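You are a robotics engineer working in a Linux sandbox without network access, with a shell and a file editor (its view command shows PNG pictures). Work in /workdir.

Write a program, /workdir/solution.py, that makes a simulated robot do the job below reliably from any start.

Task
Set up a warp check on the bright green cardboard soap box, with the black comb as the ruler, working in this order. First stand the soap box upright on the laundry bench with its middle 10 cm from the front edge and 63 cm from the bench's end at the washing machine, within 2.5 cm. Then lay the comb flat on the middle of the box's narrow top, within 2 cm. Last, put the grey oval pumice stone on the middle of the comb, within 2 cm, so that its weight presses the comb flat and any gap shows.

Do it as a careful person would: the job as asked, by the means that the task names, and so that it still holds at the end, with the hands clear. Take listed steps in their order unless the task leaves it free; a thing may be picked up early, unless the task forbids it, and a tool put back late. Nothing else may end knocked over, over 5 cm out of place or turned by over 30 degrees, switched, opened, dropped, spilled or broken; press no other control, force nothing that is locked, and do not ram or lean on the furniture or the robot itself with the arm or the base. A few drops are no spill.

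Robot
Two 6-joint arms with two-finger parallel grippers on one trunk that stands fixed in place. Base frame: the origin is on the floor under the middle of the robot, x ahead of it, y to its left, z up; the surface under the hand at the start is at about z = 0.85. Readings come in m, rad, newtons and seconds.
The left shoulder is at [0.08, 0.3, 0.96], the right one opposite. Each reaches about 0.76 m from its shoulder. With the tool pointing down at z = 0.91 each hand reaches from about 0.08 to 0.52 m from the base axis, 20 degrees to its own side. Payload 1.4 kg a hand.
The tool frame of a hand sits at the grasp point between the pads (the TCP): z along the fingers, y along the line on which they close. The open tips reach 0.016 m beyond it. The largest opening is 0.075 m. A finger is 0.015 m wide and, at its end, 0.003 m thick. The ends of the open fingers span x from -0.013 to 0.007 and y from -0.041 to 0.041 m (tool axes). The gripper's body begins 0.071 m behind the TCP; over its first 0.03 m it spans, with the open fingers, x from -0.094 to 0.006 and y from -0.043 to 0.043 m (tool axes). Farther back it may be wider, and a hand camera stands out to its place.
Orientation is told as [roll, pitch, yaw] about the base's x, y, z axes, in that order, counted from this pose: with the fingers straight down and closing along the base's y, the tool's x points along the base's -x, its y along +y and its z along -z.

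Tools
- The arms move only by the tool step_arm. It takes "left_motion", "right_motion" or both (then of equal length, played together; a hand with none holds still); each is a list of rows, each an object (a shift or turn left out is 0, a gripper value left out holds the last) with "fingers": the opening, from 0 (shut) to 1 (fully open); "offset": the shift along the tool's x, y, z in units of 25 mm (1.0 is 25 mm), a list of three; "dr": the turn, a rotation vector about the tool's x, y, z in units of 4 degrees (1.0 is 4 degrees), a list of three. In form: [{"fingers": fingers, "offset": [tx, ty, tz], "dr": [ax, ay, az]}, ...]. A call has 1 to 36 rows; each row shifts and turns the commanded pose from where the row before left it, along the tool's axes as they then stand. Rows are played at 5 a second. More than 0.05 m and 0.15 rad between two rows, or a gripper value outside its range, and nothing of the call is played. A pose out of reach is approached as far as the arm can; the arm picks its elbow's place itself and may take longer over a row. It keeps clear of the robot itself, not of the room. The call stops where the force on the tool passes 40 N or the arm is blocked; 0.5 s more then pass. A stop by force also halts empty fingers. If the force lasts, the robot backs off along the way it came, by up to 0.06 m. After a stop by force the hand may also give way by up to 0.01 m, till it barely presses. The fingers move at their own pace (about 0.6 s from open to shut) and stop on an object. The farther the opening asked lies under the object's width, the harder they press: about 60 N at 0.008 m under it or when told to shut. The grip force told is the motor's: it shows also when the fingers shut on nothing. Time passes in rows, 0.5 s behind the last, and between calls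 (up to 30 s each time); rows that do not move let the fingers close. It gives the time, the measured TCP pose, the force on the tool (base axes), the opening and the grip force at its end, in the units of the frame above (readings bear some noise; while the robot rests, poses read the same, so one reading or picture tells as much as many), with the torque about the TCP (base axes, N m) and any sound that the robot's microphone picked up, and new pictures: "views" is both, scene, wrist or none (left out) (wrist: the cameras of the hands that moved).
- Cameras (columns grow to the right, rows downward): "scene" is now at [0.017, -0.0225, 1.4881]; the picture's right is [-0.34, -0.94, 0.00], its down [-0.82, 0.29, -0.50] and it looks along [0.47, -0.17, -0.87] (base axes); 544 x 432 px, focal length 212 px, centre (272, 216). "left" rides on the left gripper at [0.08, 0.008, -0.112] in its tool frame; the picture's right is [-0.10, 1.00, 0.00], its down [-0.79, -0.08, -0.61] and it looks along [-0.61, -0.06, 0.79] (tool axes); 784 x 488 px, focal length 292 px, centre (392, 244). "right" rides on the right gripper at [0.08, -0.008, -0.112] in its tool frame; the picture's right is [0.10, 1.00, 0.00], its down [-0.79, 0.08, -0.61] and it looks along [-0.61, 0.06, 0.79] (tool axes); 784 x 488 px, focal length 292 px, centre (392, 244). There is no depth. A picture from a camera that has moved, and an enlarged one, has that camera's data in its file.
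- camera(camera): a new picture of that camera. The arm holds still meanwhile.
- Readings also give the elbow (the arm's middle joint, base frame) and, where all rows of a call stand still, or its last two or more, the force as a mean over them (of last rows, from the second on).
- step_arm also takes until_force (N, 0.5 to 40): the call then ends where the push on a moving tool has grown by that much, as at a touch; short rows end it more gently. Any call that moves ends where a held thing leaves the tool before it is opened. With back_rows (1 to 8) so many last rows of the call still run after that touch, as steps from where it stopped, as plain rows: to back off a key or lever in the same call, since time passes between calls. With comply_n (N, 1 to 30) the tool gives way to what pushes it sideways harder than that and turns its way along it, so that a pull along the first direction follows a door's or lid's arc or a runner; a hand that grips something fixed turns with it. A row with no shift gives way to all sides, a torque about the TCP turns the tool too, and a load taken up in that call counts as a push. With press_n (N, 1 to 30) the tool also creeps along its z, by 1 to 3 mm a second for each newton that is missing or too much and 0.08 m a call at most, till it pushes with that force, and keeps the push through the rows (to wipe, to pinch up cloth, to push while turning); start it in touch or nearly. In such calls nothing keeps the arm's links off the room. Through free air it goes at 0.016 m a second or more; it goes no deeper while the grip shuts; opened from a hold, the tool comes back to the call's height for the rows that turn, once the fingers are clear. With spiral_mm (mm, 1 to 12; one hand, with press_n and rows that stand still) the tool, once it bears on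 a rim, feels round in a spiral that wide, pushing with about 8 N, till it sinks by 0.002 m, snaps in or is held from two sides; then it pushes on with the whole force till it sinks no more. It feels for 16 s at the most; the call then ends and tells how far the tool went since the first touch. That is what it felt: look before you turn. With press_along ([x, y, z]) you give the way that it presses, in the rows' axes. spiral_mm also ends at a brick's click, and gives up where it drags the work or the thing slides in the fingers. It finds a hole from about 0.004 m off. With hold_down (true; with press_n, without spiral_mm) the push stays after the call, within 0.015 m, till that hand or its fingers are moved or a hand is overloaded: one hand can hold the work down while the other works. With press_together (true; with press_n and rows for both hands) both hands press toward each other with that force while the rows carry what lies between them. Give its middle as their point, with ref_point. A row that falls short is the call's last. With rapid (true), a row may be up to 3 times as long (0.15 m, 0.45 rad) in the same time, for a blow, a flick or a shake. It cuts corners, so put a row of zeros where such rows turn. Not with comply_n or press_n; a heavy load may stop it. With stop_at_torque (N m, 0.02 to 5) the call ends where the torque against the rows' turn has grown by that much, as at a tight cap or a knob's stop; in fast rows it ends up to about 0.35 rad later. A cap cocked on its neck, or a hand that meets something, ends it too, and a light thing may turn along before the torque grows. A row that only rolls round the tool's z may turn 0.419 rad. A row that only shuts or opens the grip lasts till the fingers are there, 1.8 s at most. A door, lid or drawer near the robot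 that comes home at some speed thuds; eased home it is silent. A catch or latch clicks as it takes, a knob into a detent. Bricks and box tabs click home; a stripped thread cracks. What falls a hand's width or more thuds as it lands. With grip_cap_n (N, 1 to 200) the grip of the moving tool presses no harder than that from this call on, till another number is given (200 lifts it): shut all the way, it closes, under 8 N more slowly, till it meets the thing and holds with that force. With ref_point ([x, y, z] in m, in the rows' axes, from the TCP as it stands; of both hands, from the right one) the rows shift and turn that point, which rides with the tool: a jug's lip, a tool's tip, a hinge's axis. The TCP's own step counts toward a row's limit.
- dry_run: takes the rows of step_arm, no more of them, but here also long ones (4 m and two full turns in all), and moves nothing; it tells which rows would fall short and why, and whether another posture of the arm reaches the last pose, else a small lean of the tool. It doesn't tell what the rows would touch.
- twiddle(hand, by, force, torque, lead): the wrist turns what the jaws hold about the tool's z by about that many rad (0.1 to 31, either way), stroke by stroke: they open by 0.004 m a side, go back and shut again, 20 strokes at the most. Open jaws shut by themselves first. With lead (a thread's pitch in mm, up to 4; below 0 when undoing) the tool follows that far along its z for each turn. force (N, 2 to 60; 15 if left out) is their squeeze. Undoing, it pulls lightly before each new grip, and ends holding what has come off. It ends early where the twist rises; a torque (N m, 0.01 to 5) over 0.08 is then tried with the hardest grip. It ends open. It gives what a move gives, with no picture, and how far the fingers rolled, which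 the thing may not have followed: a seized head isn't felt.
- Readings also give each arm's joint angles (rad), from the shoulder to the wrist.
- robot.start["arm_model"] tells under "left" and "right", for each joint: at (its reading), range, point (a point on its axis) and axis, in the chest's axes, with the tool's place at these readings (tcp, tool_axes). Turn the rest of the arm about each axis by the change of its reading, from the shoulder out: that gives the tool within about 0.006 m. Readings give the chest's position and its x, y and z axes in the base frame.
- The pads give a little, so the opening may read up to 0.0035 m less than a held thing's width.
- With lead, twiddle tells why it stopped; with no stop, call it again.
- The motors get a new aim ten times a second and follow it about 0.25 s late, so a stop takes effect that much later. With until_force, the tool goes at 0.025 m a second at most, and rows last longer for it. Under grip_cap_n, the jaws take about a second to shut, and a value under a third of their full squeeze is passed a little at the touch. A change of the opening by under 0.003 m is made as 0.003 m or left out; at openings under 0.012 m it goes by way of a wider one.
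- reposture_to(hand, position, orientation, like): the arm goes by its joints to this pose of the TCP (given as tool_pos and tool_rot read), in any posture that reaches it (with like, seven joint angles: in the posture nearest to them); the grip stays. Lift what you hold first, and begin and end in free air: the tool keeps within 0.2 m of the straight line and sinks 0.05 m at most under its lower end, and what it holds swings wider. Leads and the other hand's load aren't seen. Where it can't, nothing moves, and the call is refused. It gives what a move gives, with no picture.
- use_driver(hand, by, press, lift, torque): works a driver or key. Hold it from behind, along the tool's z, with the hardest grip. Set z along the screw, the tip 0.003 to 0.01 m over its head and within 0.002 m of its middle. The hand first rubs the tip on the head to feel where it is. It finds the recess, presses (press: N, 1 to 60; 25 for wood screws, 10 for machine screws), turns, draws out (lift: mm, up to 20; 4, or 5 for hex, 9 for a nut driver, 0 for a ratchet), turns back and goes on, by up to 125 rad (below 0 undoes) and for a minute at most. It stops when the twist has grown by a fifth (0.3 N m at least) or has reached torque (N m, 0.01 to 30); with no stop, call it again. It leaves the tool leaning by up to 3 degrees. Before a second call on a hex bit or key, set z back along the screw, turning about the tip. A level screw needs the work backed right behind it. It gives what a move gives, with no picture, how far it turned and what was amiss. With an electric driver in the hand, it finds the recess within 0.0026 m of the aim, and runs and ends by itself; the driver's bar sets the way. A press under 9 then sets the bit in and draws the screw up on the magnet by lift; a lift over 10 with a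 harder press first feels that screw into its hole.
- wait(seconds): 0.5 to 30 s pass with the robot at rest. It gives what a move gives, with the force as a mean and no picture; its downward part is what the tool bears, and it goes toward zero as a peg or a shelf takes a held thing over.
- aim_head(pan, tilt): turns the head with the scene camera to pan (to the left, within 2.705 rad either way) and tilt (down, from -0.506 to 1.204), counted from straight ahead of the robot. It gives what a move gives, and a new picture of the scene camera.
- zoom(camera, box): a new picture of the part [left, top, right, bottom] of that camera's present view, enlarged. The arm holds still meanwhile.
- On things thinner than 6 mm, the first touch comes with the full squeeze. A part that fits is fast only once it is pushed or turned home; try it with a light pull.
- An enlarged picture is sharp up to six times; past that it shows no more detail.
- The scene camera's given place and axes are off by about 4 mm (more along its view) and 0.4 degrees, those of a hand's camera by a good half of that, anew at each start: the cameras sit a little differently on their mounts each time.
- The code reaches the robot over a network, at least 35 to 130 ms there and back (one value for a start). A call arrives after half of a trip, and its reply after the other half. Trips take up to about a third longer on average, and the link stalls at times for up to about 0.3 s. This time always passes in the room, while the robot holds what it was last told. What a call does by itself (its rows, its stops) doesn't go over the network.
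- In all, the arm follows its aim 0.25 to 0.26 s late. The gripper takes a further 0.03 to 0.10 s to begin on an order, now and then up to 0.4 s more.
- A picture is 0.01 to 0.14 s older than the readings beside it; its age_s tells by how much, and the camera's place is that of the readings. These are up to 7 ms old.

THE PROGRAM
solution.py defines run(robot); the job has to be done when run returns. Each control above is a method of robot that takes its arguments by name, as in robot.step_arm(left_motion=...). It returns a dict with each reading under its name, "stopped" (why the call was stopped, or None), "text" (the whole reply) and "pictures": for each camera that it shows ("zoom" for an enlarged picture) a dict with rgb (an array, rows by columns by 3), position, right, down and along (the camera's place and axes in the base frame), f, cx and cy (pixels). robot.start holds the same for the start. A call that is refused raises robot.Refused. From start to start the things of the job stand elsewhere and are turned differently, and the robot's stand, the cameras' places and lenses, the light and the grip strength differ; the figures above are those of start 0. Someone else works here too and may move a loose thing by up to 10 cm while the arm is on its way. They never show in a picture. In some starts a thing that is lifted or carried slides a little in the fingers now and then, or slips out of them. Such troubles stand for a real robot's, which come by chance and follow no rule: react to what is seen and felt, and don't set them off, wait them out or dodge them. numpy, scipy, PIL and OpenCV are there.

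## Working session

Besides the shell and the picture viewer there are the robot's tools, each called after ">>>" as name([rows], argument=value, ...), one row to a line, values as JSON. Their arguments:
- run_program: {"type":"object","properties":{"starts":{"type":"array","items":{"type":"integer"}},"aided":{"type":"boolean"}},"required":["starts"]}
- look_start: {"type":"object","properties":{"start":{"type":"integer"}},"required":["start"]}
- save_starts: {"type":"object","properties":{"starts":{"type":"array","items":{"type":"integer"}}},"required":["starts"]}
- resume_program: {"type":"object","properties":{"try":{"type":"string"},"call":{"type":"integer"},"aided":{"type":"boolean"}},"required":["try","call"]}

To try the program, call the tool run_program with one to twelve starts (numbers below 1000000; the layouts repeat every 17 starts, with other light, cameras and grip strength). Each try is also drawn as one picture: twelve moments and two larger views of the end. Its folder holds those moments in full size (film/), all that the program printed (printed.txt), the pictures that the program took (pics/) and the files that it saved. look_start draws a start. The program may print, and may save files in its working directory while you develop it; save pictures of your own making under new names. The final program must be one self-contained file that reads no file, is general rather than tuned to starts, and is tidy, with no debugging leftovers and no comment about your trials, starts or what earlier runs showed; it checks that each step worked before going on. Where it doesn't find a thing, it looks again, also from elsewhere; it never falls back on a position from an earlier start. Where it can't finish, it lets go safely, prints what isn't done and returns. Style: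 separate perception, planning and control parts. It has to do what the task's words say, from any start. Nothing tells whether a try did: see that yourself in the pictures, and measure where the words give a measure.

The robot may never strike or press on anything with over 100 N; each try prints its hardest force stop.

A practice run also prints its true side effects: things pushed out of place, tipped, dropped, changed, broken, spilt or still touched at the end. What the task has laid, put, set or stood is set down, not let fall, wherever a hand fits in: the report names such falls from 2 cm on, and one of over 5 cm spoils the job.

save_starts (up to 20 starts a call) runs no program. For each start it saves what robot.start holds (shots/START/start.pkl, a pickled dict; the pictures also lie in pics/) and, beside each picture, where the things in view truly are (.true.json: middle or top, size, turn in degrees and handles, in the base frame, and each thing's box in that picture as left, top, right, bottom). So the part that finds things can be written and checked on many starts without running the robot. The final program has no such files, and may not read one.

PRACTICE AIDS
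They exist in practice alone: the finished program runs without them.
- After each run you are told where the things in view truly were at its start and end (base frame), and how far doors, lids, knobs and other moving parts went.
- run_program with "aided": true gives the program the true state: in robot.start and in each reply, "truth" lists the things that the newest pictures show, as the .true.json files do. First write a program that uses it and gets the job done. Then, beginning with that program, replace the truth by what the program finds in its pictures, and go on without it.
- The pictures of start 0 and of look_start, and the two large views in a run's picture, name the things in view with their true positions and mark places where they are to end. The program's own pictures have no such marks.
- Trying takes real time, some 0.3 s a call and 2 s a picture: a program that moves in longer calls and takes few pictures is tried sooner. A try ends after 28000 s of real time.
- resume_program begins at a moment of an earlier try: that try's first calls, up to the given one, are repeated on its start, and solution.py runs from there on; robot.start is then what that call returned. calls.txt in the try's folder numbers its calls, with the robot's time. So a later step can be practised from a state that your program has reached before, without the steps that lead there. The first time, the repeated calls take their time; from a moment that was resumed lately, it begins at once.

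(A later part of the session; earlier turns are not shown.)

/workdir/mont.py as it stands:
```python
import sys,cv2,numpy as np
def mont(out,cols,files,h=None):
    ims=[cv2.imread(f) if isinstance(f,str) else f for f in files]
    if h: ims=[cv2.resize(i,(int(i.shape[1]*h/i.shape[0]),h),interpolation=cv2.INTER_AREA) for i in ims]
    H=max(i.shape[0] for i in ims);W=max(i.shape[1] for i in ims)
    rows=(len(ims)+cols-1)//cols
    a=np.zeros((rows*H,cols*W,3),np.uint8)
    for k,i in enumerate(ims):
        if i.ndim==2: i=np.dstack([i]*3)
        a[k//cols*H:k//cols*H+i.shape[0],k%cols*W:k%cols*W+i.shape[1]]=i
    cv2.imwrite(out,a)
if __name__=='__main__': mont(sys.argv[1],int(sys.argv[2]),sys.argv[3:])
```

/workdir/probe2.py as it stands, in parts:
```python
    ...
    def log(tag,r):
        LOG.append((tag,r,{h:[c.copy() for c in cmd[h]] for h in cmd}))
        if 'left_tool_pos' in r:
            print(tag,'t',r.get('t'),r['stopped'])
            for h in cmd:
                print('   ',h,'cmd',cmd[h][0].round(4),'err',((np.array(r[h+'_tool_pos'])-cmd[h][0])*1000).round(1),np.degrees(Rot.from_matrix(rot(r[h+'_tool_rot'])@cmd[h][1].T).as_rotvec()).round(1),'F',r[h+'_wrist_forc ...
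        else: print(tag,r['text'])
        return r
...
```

>>> run_program(starts=[0,4,7,12])

```text
start 0: the program ran to its end; ended at 18 s after 17 calls; force stops 0; side effects: none; picture: runs/004_start0/film.png
truly, at the start (base frame, m): soap box middle [0.544, 0.018, 0.879], turned 0.0 degrees; laundry bench top [0.72, -0.005, 0.85], turned -90.0 degrees; comb middle [0.541, -0.223, 0.852], turned 0.0 degrees; pumice stone middle [0.428, 0.121, 0.864], turned 0.0 degrees; olive soap bar middle [0.67, -0.24, 0.865], turned -96.0 degrees; reading glasses middle [0.675, 0.37, 0.858], turned -86.0 degrees; bangle middle [0.68, 0.22, 0.854], turned -90.0 degrees; dosing cup middle [0.69, -0.36, 0.899], turned -90.0 degrees; cleaning cloth middle [0.487, -0.592, 0.851], its own corners [[0.371, -0.483, 0.851], [0.377, -0.701, 0.851], [0.597, -0.696, 0.851], [0.591, -0.478, 0.851]], 100% lying open; stain brush middle [0.665, -0.13, 0.867], turned -82.0 degrees; top peg drawer middle [0.571, 0.52, 0.656], slid to 0.0 (shut 0.0, open 0.43); rechargeable battery middle [0.66, -0.036, 0.857], turned -90.0 degrees; rechargeable battery middle [0.675, 0.044, 0.857], turned -90.0 degrees; capsule bowl middle [0.71, -0.52, 0.876], turned -90.0 degrees; top mending drawer middle [0.571, 0.04, 0.656], slid to 0.0 (shut 0.0, open 0.43); hand washer crank middle [0.685, 0.6, 0.967], turned to 0.0 degrees (shut 0.0, open 360.0)
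truly, at the end (base frame, m): soap box middle [0.544, 0.018, 0.879], turned 0.0 degrees; laundry bench top [0.72, -0.005, 0.85], turned -90.0 degrees; comb middle [0.541, -0.223, 0.852], turned 0.0 degrees; pumice stone middle [0.428, 0.121, 0.864], turned 0.0 degrees; cleaning cloth middle [0.487, -0.592, 0.851], its own corners [[0.371, -0.483, 0.851], [0.377, -0.701, 0.851], [0.597, -0.696, 0.851], [0.591, -0.478, 0.851]], 100% lying open
truly, parts that move: top peg drawer slides from 0 (shut) to 430 (open) mm: 0 at the start, 0 to 0 on the way, 0 at the end; top mending drawer slides from 0 (shut) to 430 (open) mm: 0 at the start, 0 to 0 on the way, 0 at the end; hand washer crank turns from 0 (shut) to 360 (open) degrees: 0 at the start, 0 to 0 on the way, 0 at the end; right arm of the reading glasses turns from 0 (shut) to 92 (open) degrees: -0 at the start, -0 to -0 on the way, -0 at the end; left arm of the reading glasses turns from 0 (shut) to 92 (open) degrees: -0 at the start, -0 to -0 on the way, -0 at the end
 -1.7] [0.003, 0.436, 0.0, 1.368, 1.349, 1.574, -0.003]
f0.0 t 4.7 None
    left cmd [0.398  0.298  0.9657] err [-0.8  0.1 -1.5] [ 0.1  0.6 -0.2] F [1.4, -0.8, 0.1] [0.007, 0.436, 0.0, 1.354, 1.361, 1.573, 0.003]
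    right cmd [ 0.3976 -0.3001  0.9642] err [-0.5 -0.1 -2.9] [-0.2  0.6  0.2] F [0.8, 0.2, -1.7] [0.002, 0.436, 0.0, 1.368, 1.347, 1.574, -0.002]
park t 8.1 None
    left cmd [0.08 0.5  0.96] err [-1.6 -3.5  0.9] [-0.2  0.5  0.1] F [0.8, -6.0, -3.9] [-1.466, -0.11, 0.0, 2.005, 1.251, 1.58, -0.014]
    right cmd [ 0.08 -0.5   0.96] err [ 0.4  2.8 -0.3] [ 0.5  0.2 -0.1] F [0.0, 4.3, -1.9] [-1.464, -0.101, 0.0, 2.004, 1.248, 1.573, -0.012]
A t 9.6 None
    left cmd [0.08 0.5  0.96] err [-1.5 -3.1  1. ] [-0.2  0.5  0.2] F [0.3, -3.6, -0.6] [-1.466, -0.108, 0.0, 2.005, 1.25, 1.58, -0.012]
    right cmd [ 0.08 -0.5   0.96] err [0.4 2.1 0.3] [ 0.4  0.2 -0.1] F [0.1, 3.3, -1.2] [-1.464, -0.101, 0.0, 2.002, 1.248, 1.573, -0.012]
Aend 4.32 times; it has an f, cx and cy of its own
Amid 2.53 times; it has an f, cx and cy of its own
B t 11.8 None
    left cmd [0.08 0.5  0.96] err [-1.5 -3.   0.9] [-0.2  0.5  0.2] F [-0.2, -2.9, -0.9] [-1.466, -0.108, 0.0, 2.004, 1.25, 1.58, -0.014]
    right cmd [ 0.08 -0.5   0.96] err [0.4 2.  0.4] [ 0.3  0.1 -0.1] F [0.3, 3.5, -2.6] [-1.464, -0.101, 0.0, 2.0, 1.248, 1.573, -0.012]
Bmid 3.18 times; it has an f, cx and cy of its own
C t 13.5 None
    left cmd [0.08 0.5  0.96] err [-1.5 -3.   1. ] [-0.2  0.5  0.2] F [0.8, -2.7, -2.1] [-1.466, -0.108, 0.0, 2.004, 1.25, 1.58, -0.014]
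    right cmd [ 0.08 -0.5   0.96] err [0.5 1.9 0.5] [ 0.3  0.1 -0.1] F [0.5, 3.0, -1.3] [-1.464, -0.101, 0.0, 2.0, 1.248, 1.573, -0.012]
Cmid 3.15 times; it has an f, cx and cy of its own
E t 15.4 None
    left cmd [0.08 0.5  0.96] err [-1.5 -2.9  1. ] [-0.2  0.5  0.2] F [-0.2, -3.1, -1.7] [-1.466, -0.108, 0.0, 2.004, 1.25, 1.58, -0.014]
    right cmd [ 0.08 -0.5   0.96] err [0.5 1.8 0.5] [ 0.3  0.1 -0.1] F [-0.4, 3.3, -1.8] [-1.464, -0.101, 0.0, 2.0, 1.248, 1.573, -0.012]
Emid 3.04 times; it has an f, cx and cy of its own
D t 17.2 None
    left cmd [0.08 0.5  0.96] err [-1.5 -2.8  1.1] [-0.2  0.5  0.2] F [0.2, -2.2, -0.2] [-1.466, -0.108, 0.0, 2.004, 1.25, 1.58, -0.014]
    right cmd [ 0.08 -0.5   0.96] err [0.4 1.7 0.5] [ 0.3  0.1 -0.1] F [0.1, 2.2, -0.2] [-1.464, -0.101, 0.0, 2.0, 1.248, 1.573, -0.012]
Dr 3.51 times; it has an f, cx and cy of its own
Dm 4.03 times; it has an f, cx and cy of its own
Dl 3.63 times; it has an f, cx and cy of its own

start 4: the program ran to its end; ended at 17 s after 17 calls; force stops 0; side effects: none; picture: runs/004_start4/film.png
truly, at the start (base frame, m): soap box middle [0.546, -0.056, 0.879], turned 0.0 degrees; laundry bench top [0.72, -0.055, 0.85], turned -90.0 degrees; comb middle [0.423, -0.402, 0.852], turned 0.0 degrees; pumice stone middle [0.512, 0.207, 0.864], turned 0.0 degrees; olive soap bar middle [0.67, -0.29, 0.865], turned -96.0 degrees; reading glasses middle [0.675, 0.32, 0.858], turned -86.0 degrees; right arm of the reading glasses middle [0.681, 0.321, 0.865], turned to -0.0 degrees (shut 0.0, open 92.0); left arm of the reading glasses middle [0.681, 0.32, 0.859], turned to -0.0 degrees (shut 0.0, open 92.0); stain brush middle [0.665, -0.18, 0.867], turned -82.0 degrees; dosing cup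 middle [0.69, -0.41, 0.899], turned -90.0 degrees; bangle middle [0.68, 0.17, 0.854], turned -90.0 degrees; finger ring middle [0.65, 0.09, 0.854], turned -90.0 degrees; top peg drawer middle [0.571, 0.47, 0.656], slid to 0.0 (shut 0.0, open 0.43); rechargeable battery middle [0.66, -0.086, 0.857], turned -90.0 degrees; cleaning cloth middle [0.487, -0.642, 0.851], its own corners [[0.371, -0.533, 0.851], [0.377, -0.751, 0.851], [0.597, -0.746, 0.851], [0.591, -0.528, 0.851]], 100% lying open; hand washer crank middle [0.685, 0.55, 0.967], turned to 0.0 degrees (shut 0.0, open 360.0)
truly, at the end (base frame, m): soap box middle [0.546, -0.056, 0.879], turned 0.0 degrees; laundry bench top [0.72, -0.055, 0.85], turned -90.0 degrees; comb middle [0.423, -0.402, 0.852], turned 0.0 degrees; pumice stone middle [0.512, 0.207, 0.864], turned 0.0 degrees; cleaning cloth middle [0.487, -0.642, 0.851], its own corners [[0.371, -0.533, 0.851], [0.377, -0.751, 0.851], [0.597, -0.746, 0.851], [0.591, -0.528, 0.851]], 100% lying open
truly, parts that move: right arm of the reading glasses turns from 0 (shut) to 92 (open) degrees: -0 at the start, -0 to -0 on the way, -0 at the end; left arm of the reading glasses turns from 0 (shut) to 92 (open) degrees: -0 at the start, -0 to -0 on the way, -0 at the end; top peg drawer slides from 0 (shut) to 430 (open) mm: 0 at the start, 0 to 0 on the way, 0 at the end; hand washer crank turns from 0 (shut) to 360 (open) degrees: 0 at the start, 0 to 0 on the way, 0 at the end
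, 1.351, 1.574, -0.007]
f0.0 t 4.6 None
    left cmd [0.3973 0.3021 0.9658] err [-1.9  0.2 -6.1] [ 0.4  0.7 -0.1] F [0.6, -0.6, -1.3] [-0.003, 0.429, 0.0, 1.384, 1.339, 1.578, -0.005]
    right cmd [ 0.3991 -0.3024  0.9645] err [-1.6 -0.8 -3. ] [ 0.   0.7 -0.1] F [-0.5, 0.9, -2.3] [-0.009, 0.44, 0.0, 1.363, 1.351, 1.571, -0.007]
park t 8.0 None
    left cmd [0.08 0.5  0.96] err [-0.8 -2.7 -2.1] [-0.1  0.2  0.1] F [0.7, -3.6, -2.4] [-1.468, -0.108, 0.0, 2.016, 1.236, 1.574, -0.014]
    right cmd [ 0.08 -0.5   0.96] err [ 0.   2.6 -1. ] [ 0.4  0.2 -0.1] F [0.6, 2.6, -2.6] [-1.464, -0.103, 0.0, 2.007, 1.243, 1.574, -0.014]
A t 9.5 None
    left cmd [0.08 0.5  0.96] err [-0.7 -2.6 -2. ] [-0.1  0.2  0.1] F [0.5, -1.9, -1.7] [-1.468, -0.108, 0.0, 2.016, 1.236, 1.574, -0.014]
    right cmd [ 0.08 -0.5   0.96] err [-0.4  1.9 -1. ] [0.3 0.3 0. ] F [1.0, 2.4, -1.3] [-1.466, -0.103, 0.0, 2.007, 1.243, 1.574, -0.014]
Aend 3.75 times; it has an f, cx and cy of its own
Amid 2.24 times; it has an f, cx and cy of its own
B t 11.6 None
    left cmd [0.08 0.5  0.96] err [-0.7 -2.5 -2. ] [-0.1  0.2  0.1] F [0.8, -3.1, -0.8] [-1.468, -0.108, 0.0, 2.014, 1.236, 1.574, -0.014]
    right cmd [ 0.08 -0.5   0.96] err [-0.4  1.8 -1. ] [ 0.3  0.2 -0.1] F [0.1, 2.6, -0.8] [-1.466, -0.103, 0.0, 2.005, 1.243, 1.574, -0.016]
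Bmid 2.75 times; it has an f, cx and cy of its own
C t 13.3 None
    left cmd [0.08 0.5  0.96] err [-0.7 -2.4 -1.9] [-0.1  0.2  0.1] F [-0.4, -2.8, -1.2] [-1.468, -0.108, 0.0, 2.014, 1.236, 1.574, -0.014]
    right cmd [ 0.08 -0.5   0.96] err [-0.4  1.7 -0.9] [ 0.2  0.2 -0.1] F [-0.3, 2.7, -2.4] [-1.466, -0.101, 0.0, 2.005, 1.243, 1.574, -0.016]
Cmid 2.79 times; it has an f, cx and cy of its own
E t 15.1 None
    left cmd [0.08 0.5  0.96] err [-0.7 -2.3 -1.9] [0.  0.2 0.1] F [-0.7, -2.8, -1.0] [-1.468, -0.108, 0.0, 2.014, 1.236, 1.574, -0.014]
    right cmd [ 0.08 -0.5   0.96] err [-0.4  1.6 -0.9] [ 0.2  0.2 -0.1] F [-0.5, 2.6, -2.3] [-1.466, -0.101, 0.0, 2.005, 1.243, 1.574, -0.016]
Emid 2.63 times; it has an f, cx and cy of its own
D t 16.9 None
    left cmd [0.08 0.5  0.96] err [-0.7 -2.3 -1.8] [0.  0.2 0.1] F [0.8, -2.1, -1.5] [-1.468, -0.108, 0.0, 2.014, 1.236, 1.574, -0.014]
    right cmd [ 0.08 -0.5   0.96] err [-0.4  1.5 -0.8] [ 0.2  0.2 -0.1] F [-0.3, 2.5, -0.7] [-1.466, -0.101, 0.0, 2.005, 1.243, 1.574, -0.016]
Dr 3.06 times; it has an f, cx and cy of its own
Dm 3.49 times; it has an f, cx and cy of its own
Dl 3.16 times; it has an f, cx and cy of its own

start 7: the program ran to its end; ended at 18 s after 17 calls; force stops 0; side effects: none; picture: runs/004_start7/film.png
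truly, at the start (base frame, m): soap box middle [0.407, 0.035, 0.879], turned 0.0 degrees; laundry bench top [0.67, 0.045, 0.85], turned -90.0 degrees; comb middle [0.467, -0.254, 0.852], turned 0.0 degrees; pumice stone middle [0.498, 0.352, 0.864], turned 0.0 degrees; finger ring middle [0.6, 0.19, 0.854], turned -90.0 degrees; bangle middle [0.63, 0.27, 0.854], turned -90.0 degrees; dosing cup middle [0.64, -0.31, 0.899], turned -90.0 degrees; cleaning cloth middle [0.437, -0.542, 0.851], its own corners [[0.321, -0.433, 0.851], [0.327, -0.651, 0.851], [0.547, -0.646, 0.851], [0.541, -0.428, 0.851]], 100% lying open; olive soap bar middle [0.62, -0.19, 0.865], turned -96.0 degrees; reading glasses middle [0.625, 0.42, 0.858], turned -86.0 degrees; rechargeable battery middle [0.625, 0.094, 0.857], turned -90.0 degrees; stain brush middle [0.615, -0.08, 0.867], turned -82.0 degrees; capsule bowl middle [0.66, -0.47, 0.876], turned -90.0 degrees; top mending drawer middle [0.521, 0.09, 0.656], slid to 0.0 (shut 0.0, open 0.43); rechargeable battery middle [0.61, 0.014, 0.857], turned -90.0 degrees; top peg drawer middle [0.521, 0.57, 0.656], slid to 0.0 (shut 0.0, open 0.43)
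truly, at the end (base frame, m): soap box middle [0.407, 0.035, 0.879], turned 0.0 degrees; laundry bench top [0.67, 0.045, 0.85], turned -90.0 degrees; comb middle [0.467, -0.254, 0.852], turned 0.0 degrees; pumice stone middle [0.498, 0.352, 0.864], turned 0.0 degrees; cleaning cloth middle [0.437, -0.542, 0.851], its own corners [[0.321, -0.433, 0.851], [0.327, -0.651, 0.851], [0.547, -0.646, 0.851], [0.541, -0.428, 0.851]], 100% lying open
truly, parts that move: top mending drawer slides from 0 (shut) to 430 (open) mm: 0 at the start, 0 to 0 on the way, 0 at the end; top peg drawer slides from 0 (shut) to 430 (open) mm: 0 at the start, 0 to 0 on the way, 0 at the end; ultrasonic start button slides from 0 (shut) to 3 (open) mm: -0 at the start, -0 to -0 on the way, -0 at the end; right arm of the reading glasses turns from 0 (shut) to 92 (open) degrees: -0 at the start, -0 to -0 on the way, -0 at the end; left arm of the reading glasses turns from 0 (shut) to 92 (open) degrees: -0 at the start, -0 to -0 on the way, -0 at the end
.7] [0.003, 0.428, 0.0, 1.374, 1.346, 1.573, 0.003]
f0.0 t 4.5 None
    left cmd [0.3989 0.3028 0.9659] err [-1.  -0.1 -5. ] [ 0.2  0.7 -0. ] F [2.7, -0.5, -0.6] [-0.005, 0.442, 0.0, 1.363, 1.351, 1.574, -0.005]
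    right cmd [ 0.3956 -0.2996  0.9644] err [ 0.8  0.5 -1.9] [-0.1  0.3  0. ] F [0.7, 1.2, -0.2] [0.003, 0.428, 0.0, 1.374, 1.346, 1.573, 0.003]
park t 7.9 None
    left cmd [0.08 0.5  0.96] err [ 1.3 -2.6 -0.7] [-0.2  0.3  0.1] F [1.8, -5.1, -3.1] [-1.459, -0.105, 0.0, 2.007, 1.243, 1.574, -0.007]
    right cmd [ 0.08 -0.5   0.96] err [0.2 2.8 0.7] [ 0.4  0.3 -0.1] F [0.3, 4.2, -2.9] [-1.463, -0.105, 0.0, 2.002, 1.251, 1.574, -0.01]
A t 9.6 None
    left cmd [0.08 0.5  0.96] err [ 1.3 -2.4 -0.7] [-0.2  0.3  0.2] F [0.4, -1.6, -1.5] [-1.459, -0.105, 0.0, 2.007, 1.243, 1.574, -0.007]
    right cmd [ 0.08 -0.5   0.96] err [0.2 2.7 0.8] [ 0.4  0.3 -0.1] F [0.6, 3.1, -2.3] [-1.463, -0.105, 0.0, 2.002, 1.251, 1.574, -0.01]
Aend 3.51 times; it has an f, cx and cy of its own
Amid 2.25 times; it has an f, cx and cy of its own
B t 11.8 None
    left cmd [0.08 0.5  0.96] err [ 1.3 -2.3 -0.7] [-0.2  0.3  0.2] F [0.9, -2.7, -1.5] [-1.459, -0.105, 0.0, 2.007, 1.243, 1.574, -0.007]
    right cmd [ 0.08 -0.5   0.96] err [0.2 2.6 0.9] [ 0.3  0.3 -0.1] F [-0.5, 2.4, -0.5] [-1.463, -0.105, 0.0, 2.0, 1.251, 1.574, -0.01]
Bmid 2.59 times; it has an f, cx and cy of its own
C t 13.5 None
    left cmd [0.08 0.5  0.96] err [ 1.3 -2.2 -0.6] [-0.2  0.3  0.2] F [0.3, -2.9, -0.9] [-1.461, -0.105, 0.0, 2.007, 1.243, 1.574, -0.007]
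    right cmd [ 0.08 -0.5   0.96] err [0.2 2.5 0.9] [ 0.3  0.3 -0.1] F [-0.5, 2.5, -1.7] [-1.463, -0.105, 0.0, 2.0, 1.251, 1.574, -0.01]
Cmid 2.62 times; it has an f, cx and cy of its own
E t 15.3 None
    left cmd [0.08 0.5  0.96] err [ 1.2 -2.1 -0.6] [-0.2  0.3  0.2] F [0.3, -2.5, -1.1] [-1.461, -0.105, 0.0, 2.007, 1.243, 1.574, -0.007]
    right cmd [ 0.08 -0.5   0.96] err [0.2 2.4 1. ] [ 0.3  0.3 -0.1] F [0.3, 2.6, -1.1] [-1.463, -0.105, 0.0, 2.0, 1.251, 1.574, -0.01]
Emid 2.47 times; it has an f, cx and cy of its own
D t 17.2 None
    left cmd [0.08 0.5  0.96] err [ 1.  -2.  -0.4] [-0.1  0.2  0.2] F [0.6, -2.6, -1.4] [-1.461, -0.105, 0.0, 2.005, 1.243, 1.574, -0.007]
    right cmd [ 0.08 -0.5   0.96] err [0.2 2.3 1. ] [ 0.3  0.3 -0.1] F [0.3, 2.9, -1.3] [-1.463, -0.105, 0.0, 2.0, 1.251, 1.574, -0.01]
Dr 2.86 times; it has an f, cx and cy of its own
Dm 3.26 times; it has an f, cx and cy of its own
Dl 2.97 times; it has an f, cx and cy of its own

start 12: the program ran to its end; ended at 17 s after 17 calls; force stops 0; side effects: none; picture: runs/004_start12/film.png
truly, at the start (base frame, m): soap box middle [0.583, -0.04, 0.879], turned 0.0 degrees; laundry bench top [0.77, -0.055, 0.85], turned -90.0 degrees; comb middle [0.527, -0.342, 0.852], turned 0.0 degrees; pumice stone middle [0.444, 0.142, 0.864], turned 0.0 degrees; olive soap bar middle [0.72, -0.29, 0.865], turned -96.0 degrees; reading glasses middle [0.725, 0.32, 0.858], turned -86.0 degrees; right arm of the reading glasses middle [0.731, 0.321, 0.865], turned to -0.0 degrees (shut 0.0, open 92.0); left arm of the reading glasses middle [0.731, 0.32, 0.859], turned to -0.0 degrees (shut 0.0, open 92.0); stain brush middle [0.715, -0.18, 0.867], turned -82.0 degrees; bangle middle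 [0.73, 0.17, 0.854], turned -90.0 degrees; dosing cup middle [0.74, -0.41, 0.899], turned -90.0 degrees; top peg drawer middle [0.621, 0.47, 0.656], slid to 0.0 (shut 0.0, open 0.43); finger ring middle [0.7, 0.09, 0.854], turned -90.0 degrees; cleaning cloth middle [0.537, -0.642, 0.851], its own corners [[0.421, -0.533, 0.851], [0.427, -0.751, 0.851], [0.647, -0.746, 0.851], [0.641, -0.528, 0.851]], 100% lying open; rechargeable battery middle [0.71, -0.086, 0.857], turned -90.0 degrees; top mending drawer middle [0.621, -0.01, 0.656], slid to 0.0 (shut 0.0, open 0.43)
truly, at the end (base frame, m): soap box middle [0.583, -0.04, 0.879], turned 0.0 degrees; laundry bench top [0.77, -0.055, 0.85], turned -90.0 degrees; comb middle [0.527, -0.342, 0.852], turned 0.0 degrees; pumice stone middle [0.444, 0.142, 0.864], turned 0.0 degrees
truly, parts that move: right arm of the reading glasses turns from 0 (shut) to 92 (open) degrees: -0 at the start, -0 to -0 on the way, -0 at the end; left arm of the reading glasses turns from 0 (shut) to 92 (open) degrees: -0 at the start, -0 to -0 on the way, -0 at the end; top peg drawer slides from 0 (shut) to 430 (open) mm: 0 at the start, 0 to 0 on the way, 0 at the end; top mending drawer slides from 0 (shut) to 430 (open) mm: 0 at the start, 0 to 0 on the way, 0 at the end; hand washer crank turns from 0 (shut) to 360 (open) degrees: 0 at the start, 0 to 0 on the way, 0 at the end
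46, 1.566, 0.003]
f0.0 t 4.4 None
    left cmd [0.3979 0.3008 0.9655] err [-0.4 -0.6 -3.8] [-0.4  0.8 -0.1] F [-0.9, -0.2, -1.8] [-0.003, 0.44, 0.0, 1.361, 1.354, 1.564, -0.005]
    right cmd [ 0.3967 -0.2986  0.9645] err [-0.2  0.6 -5.3] [ 0.3  0.9 -0. ] F [0.7, -0.3, -1.5] [0.002, 0.438, 0.0, 1.374, 1.346, 1.566, 0.003]
park t 7.8 None
    left cmd [0.08 0.5  0.96] err [-0.2 -2.9 -1. ] [-0.5  0.1 -0.1] F [0.1, -3.1, -0.4] [-1.466, -0.103, 0.0, 2.007, 1.244, 1.571, -0.017]
    right cmd [ 0.08 -0.5   0.96] err [-0.5  3.6 -0.1] [ 0.3  0.  -0.1] F [1.6, 4.0, 0.4] [-1.466, -0.108, 0.0, 2.009, 1.246, 1.571, -0.016]
A t 9.2 None
    left cmd [0.08 0.5  0.96] err [-0.4 -2.8 -0.9] [-0.4  0.   0.1] F [0.1, -1.8, -1.7] [-1.468, -0.103, 0.0, 2.007, 1.244, 1.571, -0.017]
    right cmd [ 0.08 -0.5   0.96] err [-0.6  3.6  0. ] [ 0.3  0.1 -0.1] F [0.7, 2.6, -2.0] [-1.466, -0.108, 0.0, 2.009, 1.246, 1.573, -0.016]
Aend 3.26 times; it has an f, cx and cy of its own
Amid 2.29 times; it has an f, cx and cy of its own
B t 11.3 None
    left cmd [0.08 0.5  0.96] err [-0.4 -2.7 -0.8] [-0.4  0.   0.1] F [-0.2, -2.6, -1.9] [-1.468, -0.103, 0.0, 2.007, 1.244, 1.571, -0.017]
    right cmd [ 0.08 -0.5   0.96] err [-0.6  3.5  0. ] [ 0.2  0.1 -0.1] F [1.6, 3.6, -1.2] [-1.466, -0.108, 0.0, 2.009, 1.246, 1.573, -0.016]
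Bmid 2.40 times; it has an f, cx and cy of its own
C t 12.9 None
    left cmd [0.08 0.5  0.96] err [-0.5 -2.6 -0.8] [-0.4  0.   0.1] F [0.1, -1.8, -1.2] [-1.468, -0.103, 0.0, 2.007, 1.244, 1.571, -0.017]
    right cmd [ 0.08 -0.5   0.96] err [-0.6  3.4  0.1] [ 0.2  0.1 -0.1] F [0.0, 3.0, -1.2] [-1.466, -0.108, 0.0, 2.007, 1.246, 1.573, -0.016]
Cmid 2.43 times; it has an f, cx and cy of its own
E t 14.7 None
    left cmd [0.08 0.5  0.96] err [-0.5 -2.6 -0.8] [-0.4  0.   0.1] F [-0.5, -1.0, -1.4] [-1.468, -0.103, 0.0, 2.007, 1.244, 1.571, -0.017]
    right cmd [ 0.08 -0.5   0.96] err [-0.6  3.3  0.1] [ 0.2  0.1 -0.1] F [-1.0, 2.4, -0.9] [-1.468, -0.108, 0.0, 2.007, 1.246, 1.573, -0.016]
Emid 2.30 times; it has an f, cx and cy of its own
D t 16.4 None
    left cmd [0.08 0.5  0.96] err [-0.5 -2.5 -0.7] [-0.4  0.   0.1] F [0.6, -2.5, -0.7] [-1.468, -0.103, 0.0, 2.007, 1.244, 1.571, -0.017]
    right cmd [ 0.08 -0.5   0.96] err [-0.6  3.3  0.2] [ 0.2  0.1 -0.1] F [-0.3, 2.5, -1.4] [-1.468, -0.108, 0.0, 2.007, 1.246, 1.573, -0.016]
Dr 2.65 times; it has an f, cx and cy of its own
Dm 3.04 times; it has an f, cx and cy of its own
Dl 2.76 times; it has an f, cx and cy of its own
```

```bash
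cd /workdir
P=runs/004_start12/pics; Q=runs/004_start4/pics; ls $P | grep png | tr '\n' ' '; python3 mont.py v/a.png 3 $P/005_scene.png $P/006_zoom.png $P/014_scene.png $Q/006_zoom.png $Q/015_zoom.png $Q/017_zoom.png; P=runs/004_start0/pics; python3 mont.py v/b.png 2 $P/002_right.png $P/003_right.png
```

```text
000_left.png 000_right.png 000_scene.png 001_left.png 001_right.png 002_left.png 002_right.png 003_left.png 003_right.png 006_scene.png 007_zoom.png 008_zoom.png 009_scene.png 010_zoom.png 011_scene.png 012_zoom.png 013_scene.png 014_zoom.png 015_scene.png 016_zoom.png 017_zoom.png 018_zoom.png [ WARN:0@0.006] global loadsave.cpp:275 findDecoder imread_('runs/004_start12/pics/005_scene.png'): can't open/read file: check file path/integrity
[ WARN:0@0.006] global loadsave.cpp:275 findDecoder imread_('runs/004_start12/pics/006_zoom.png'): can't open/read file: check file path/integrity
[ WARN:0@0.006] global loadsave.cpp:275 findDecoder imread_('runs/004_start12/pics/014_scene.png'): can't open/read file: check file path/integrity
[ WARN:0@0.006] global loadsave.cpp:275 findDecoder imread_('runs/004_start4/pics/006_zoom.png'): can't open/read file: check file path/integrity
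[ WARN:0@0.006] global loadsave.cpp:275 findDecoder imread_('runs/004_start4/pics/015_zoom.png'): can't open/read file: check file path/integrity
Traceback (most recent call last):
  File "/workdir/mont.py", line 12, in <module>
    if __name__=='__main__': mont(sys.argv[1],int(sys.argv[2]),sys.argv[3:])
                             ~~~~^^^^^^^^^^^^^^^^^^^^^^^^^^^^^^^^^^^^^^^^^^^
  File "/workdir/mont.py", line 5, in mont
    H=max(i.shape[0] for i in ims);W=max(i.shape[1] for i in ims)
  File "/workdir/mont.py", line 5, in <genexpr>
    H=max(i.shape[0] for i in ims);W=max(i.shape[1] for i in ims)
          ^^^^^^^
AttributeError: 'NoneType' object has no attribute 'shape'
```

View /workdir/v/a.png

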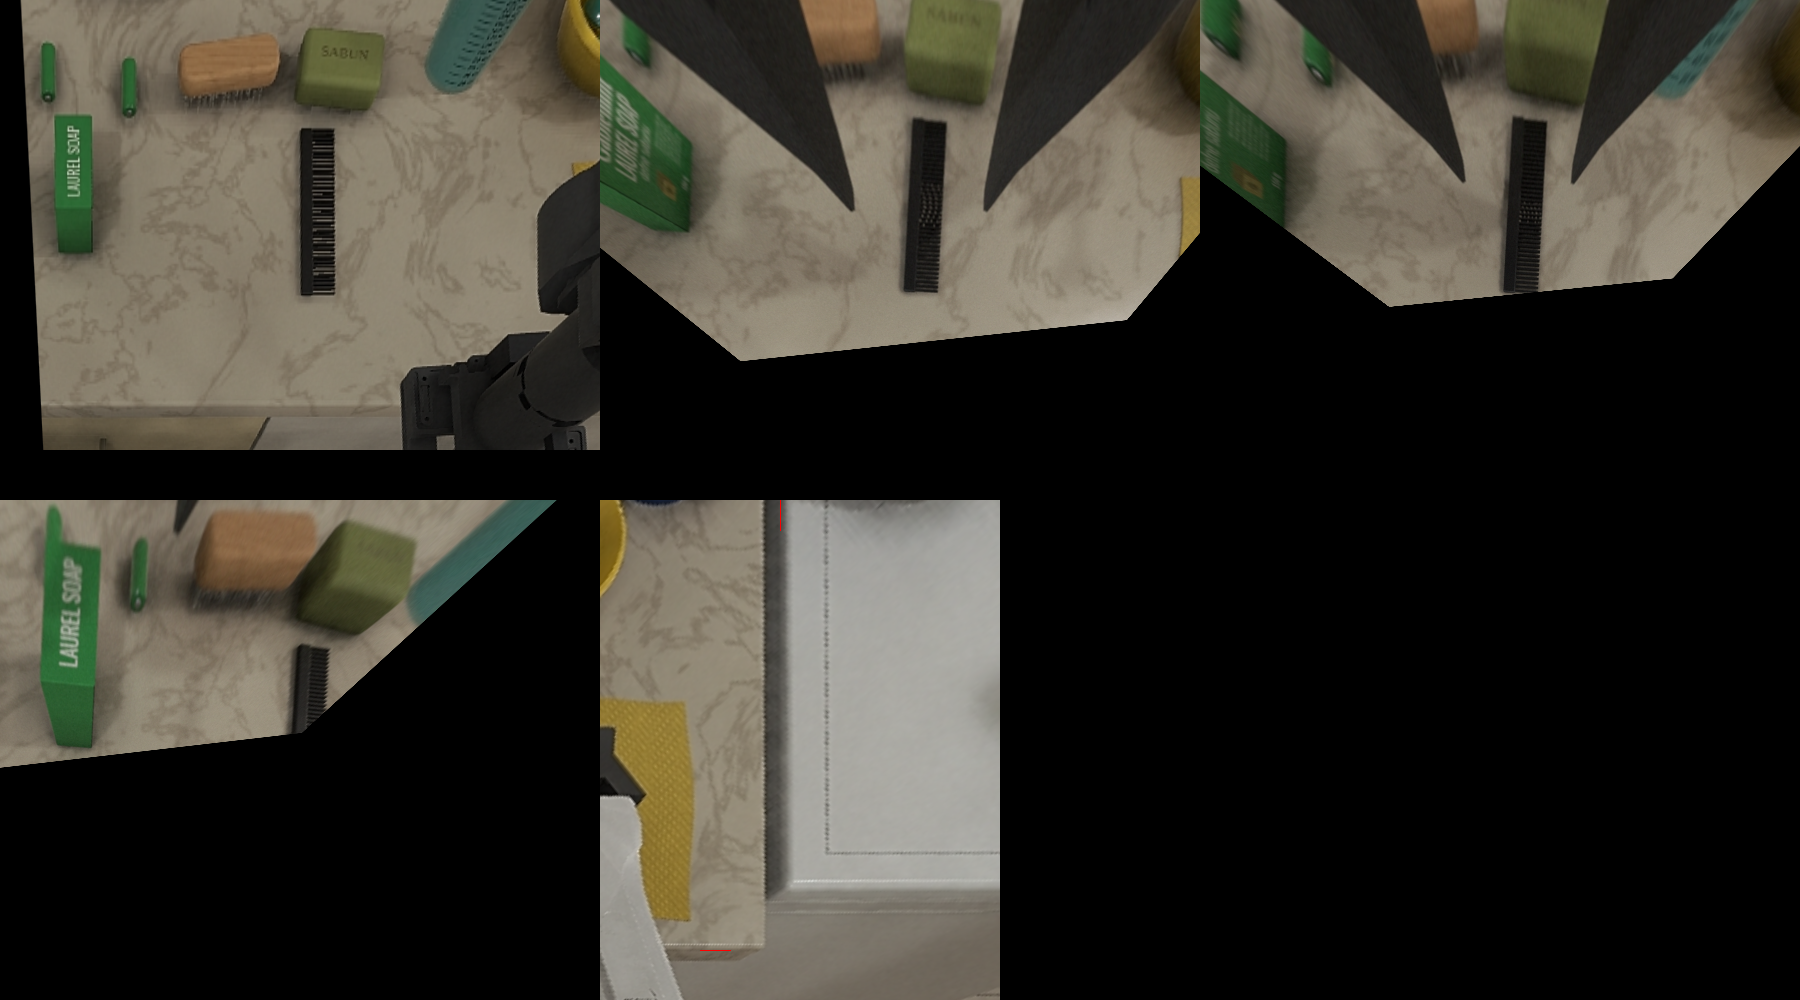

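View /workdir/v/b.png

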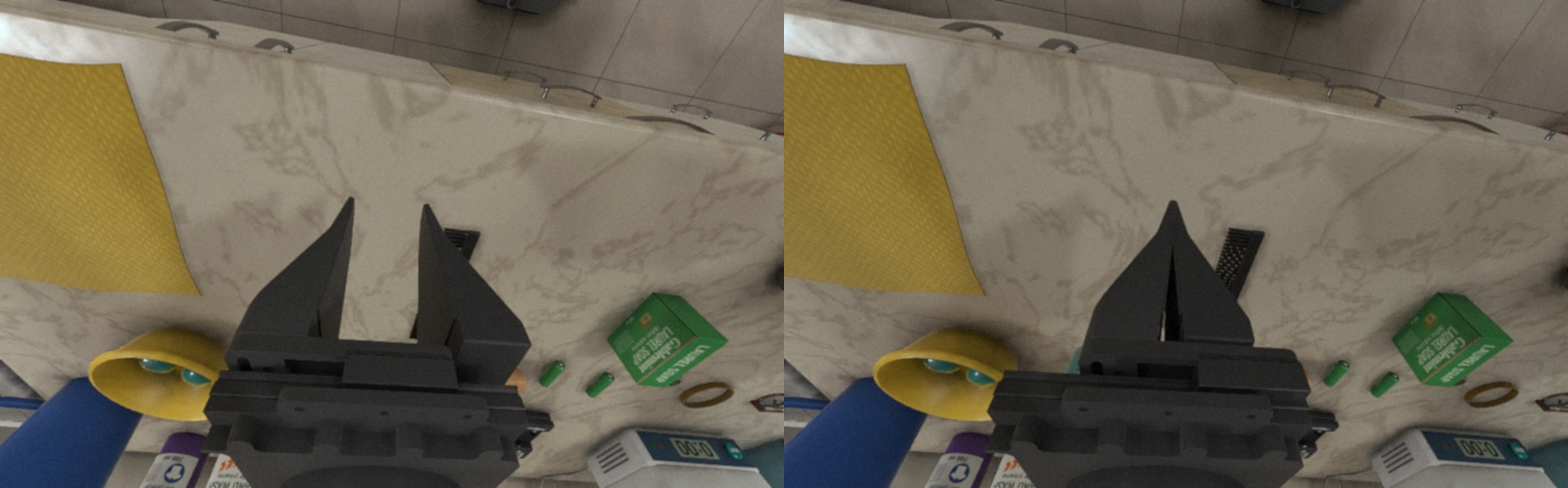

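```bash
cd /workdir && P=runs/004_start12/pics; Q=runs/004_start4/pics; python3 mont.py v/a.png 3 $P/006_scene.png $P/007_zoom.png $P/015_scene.png $Q/007_zoom.png $Q/016_zoom.png $Q/018_zoom.png
```

```text
(no output)
```

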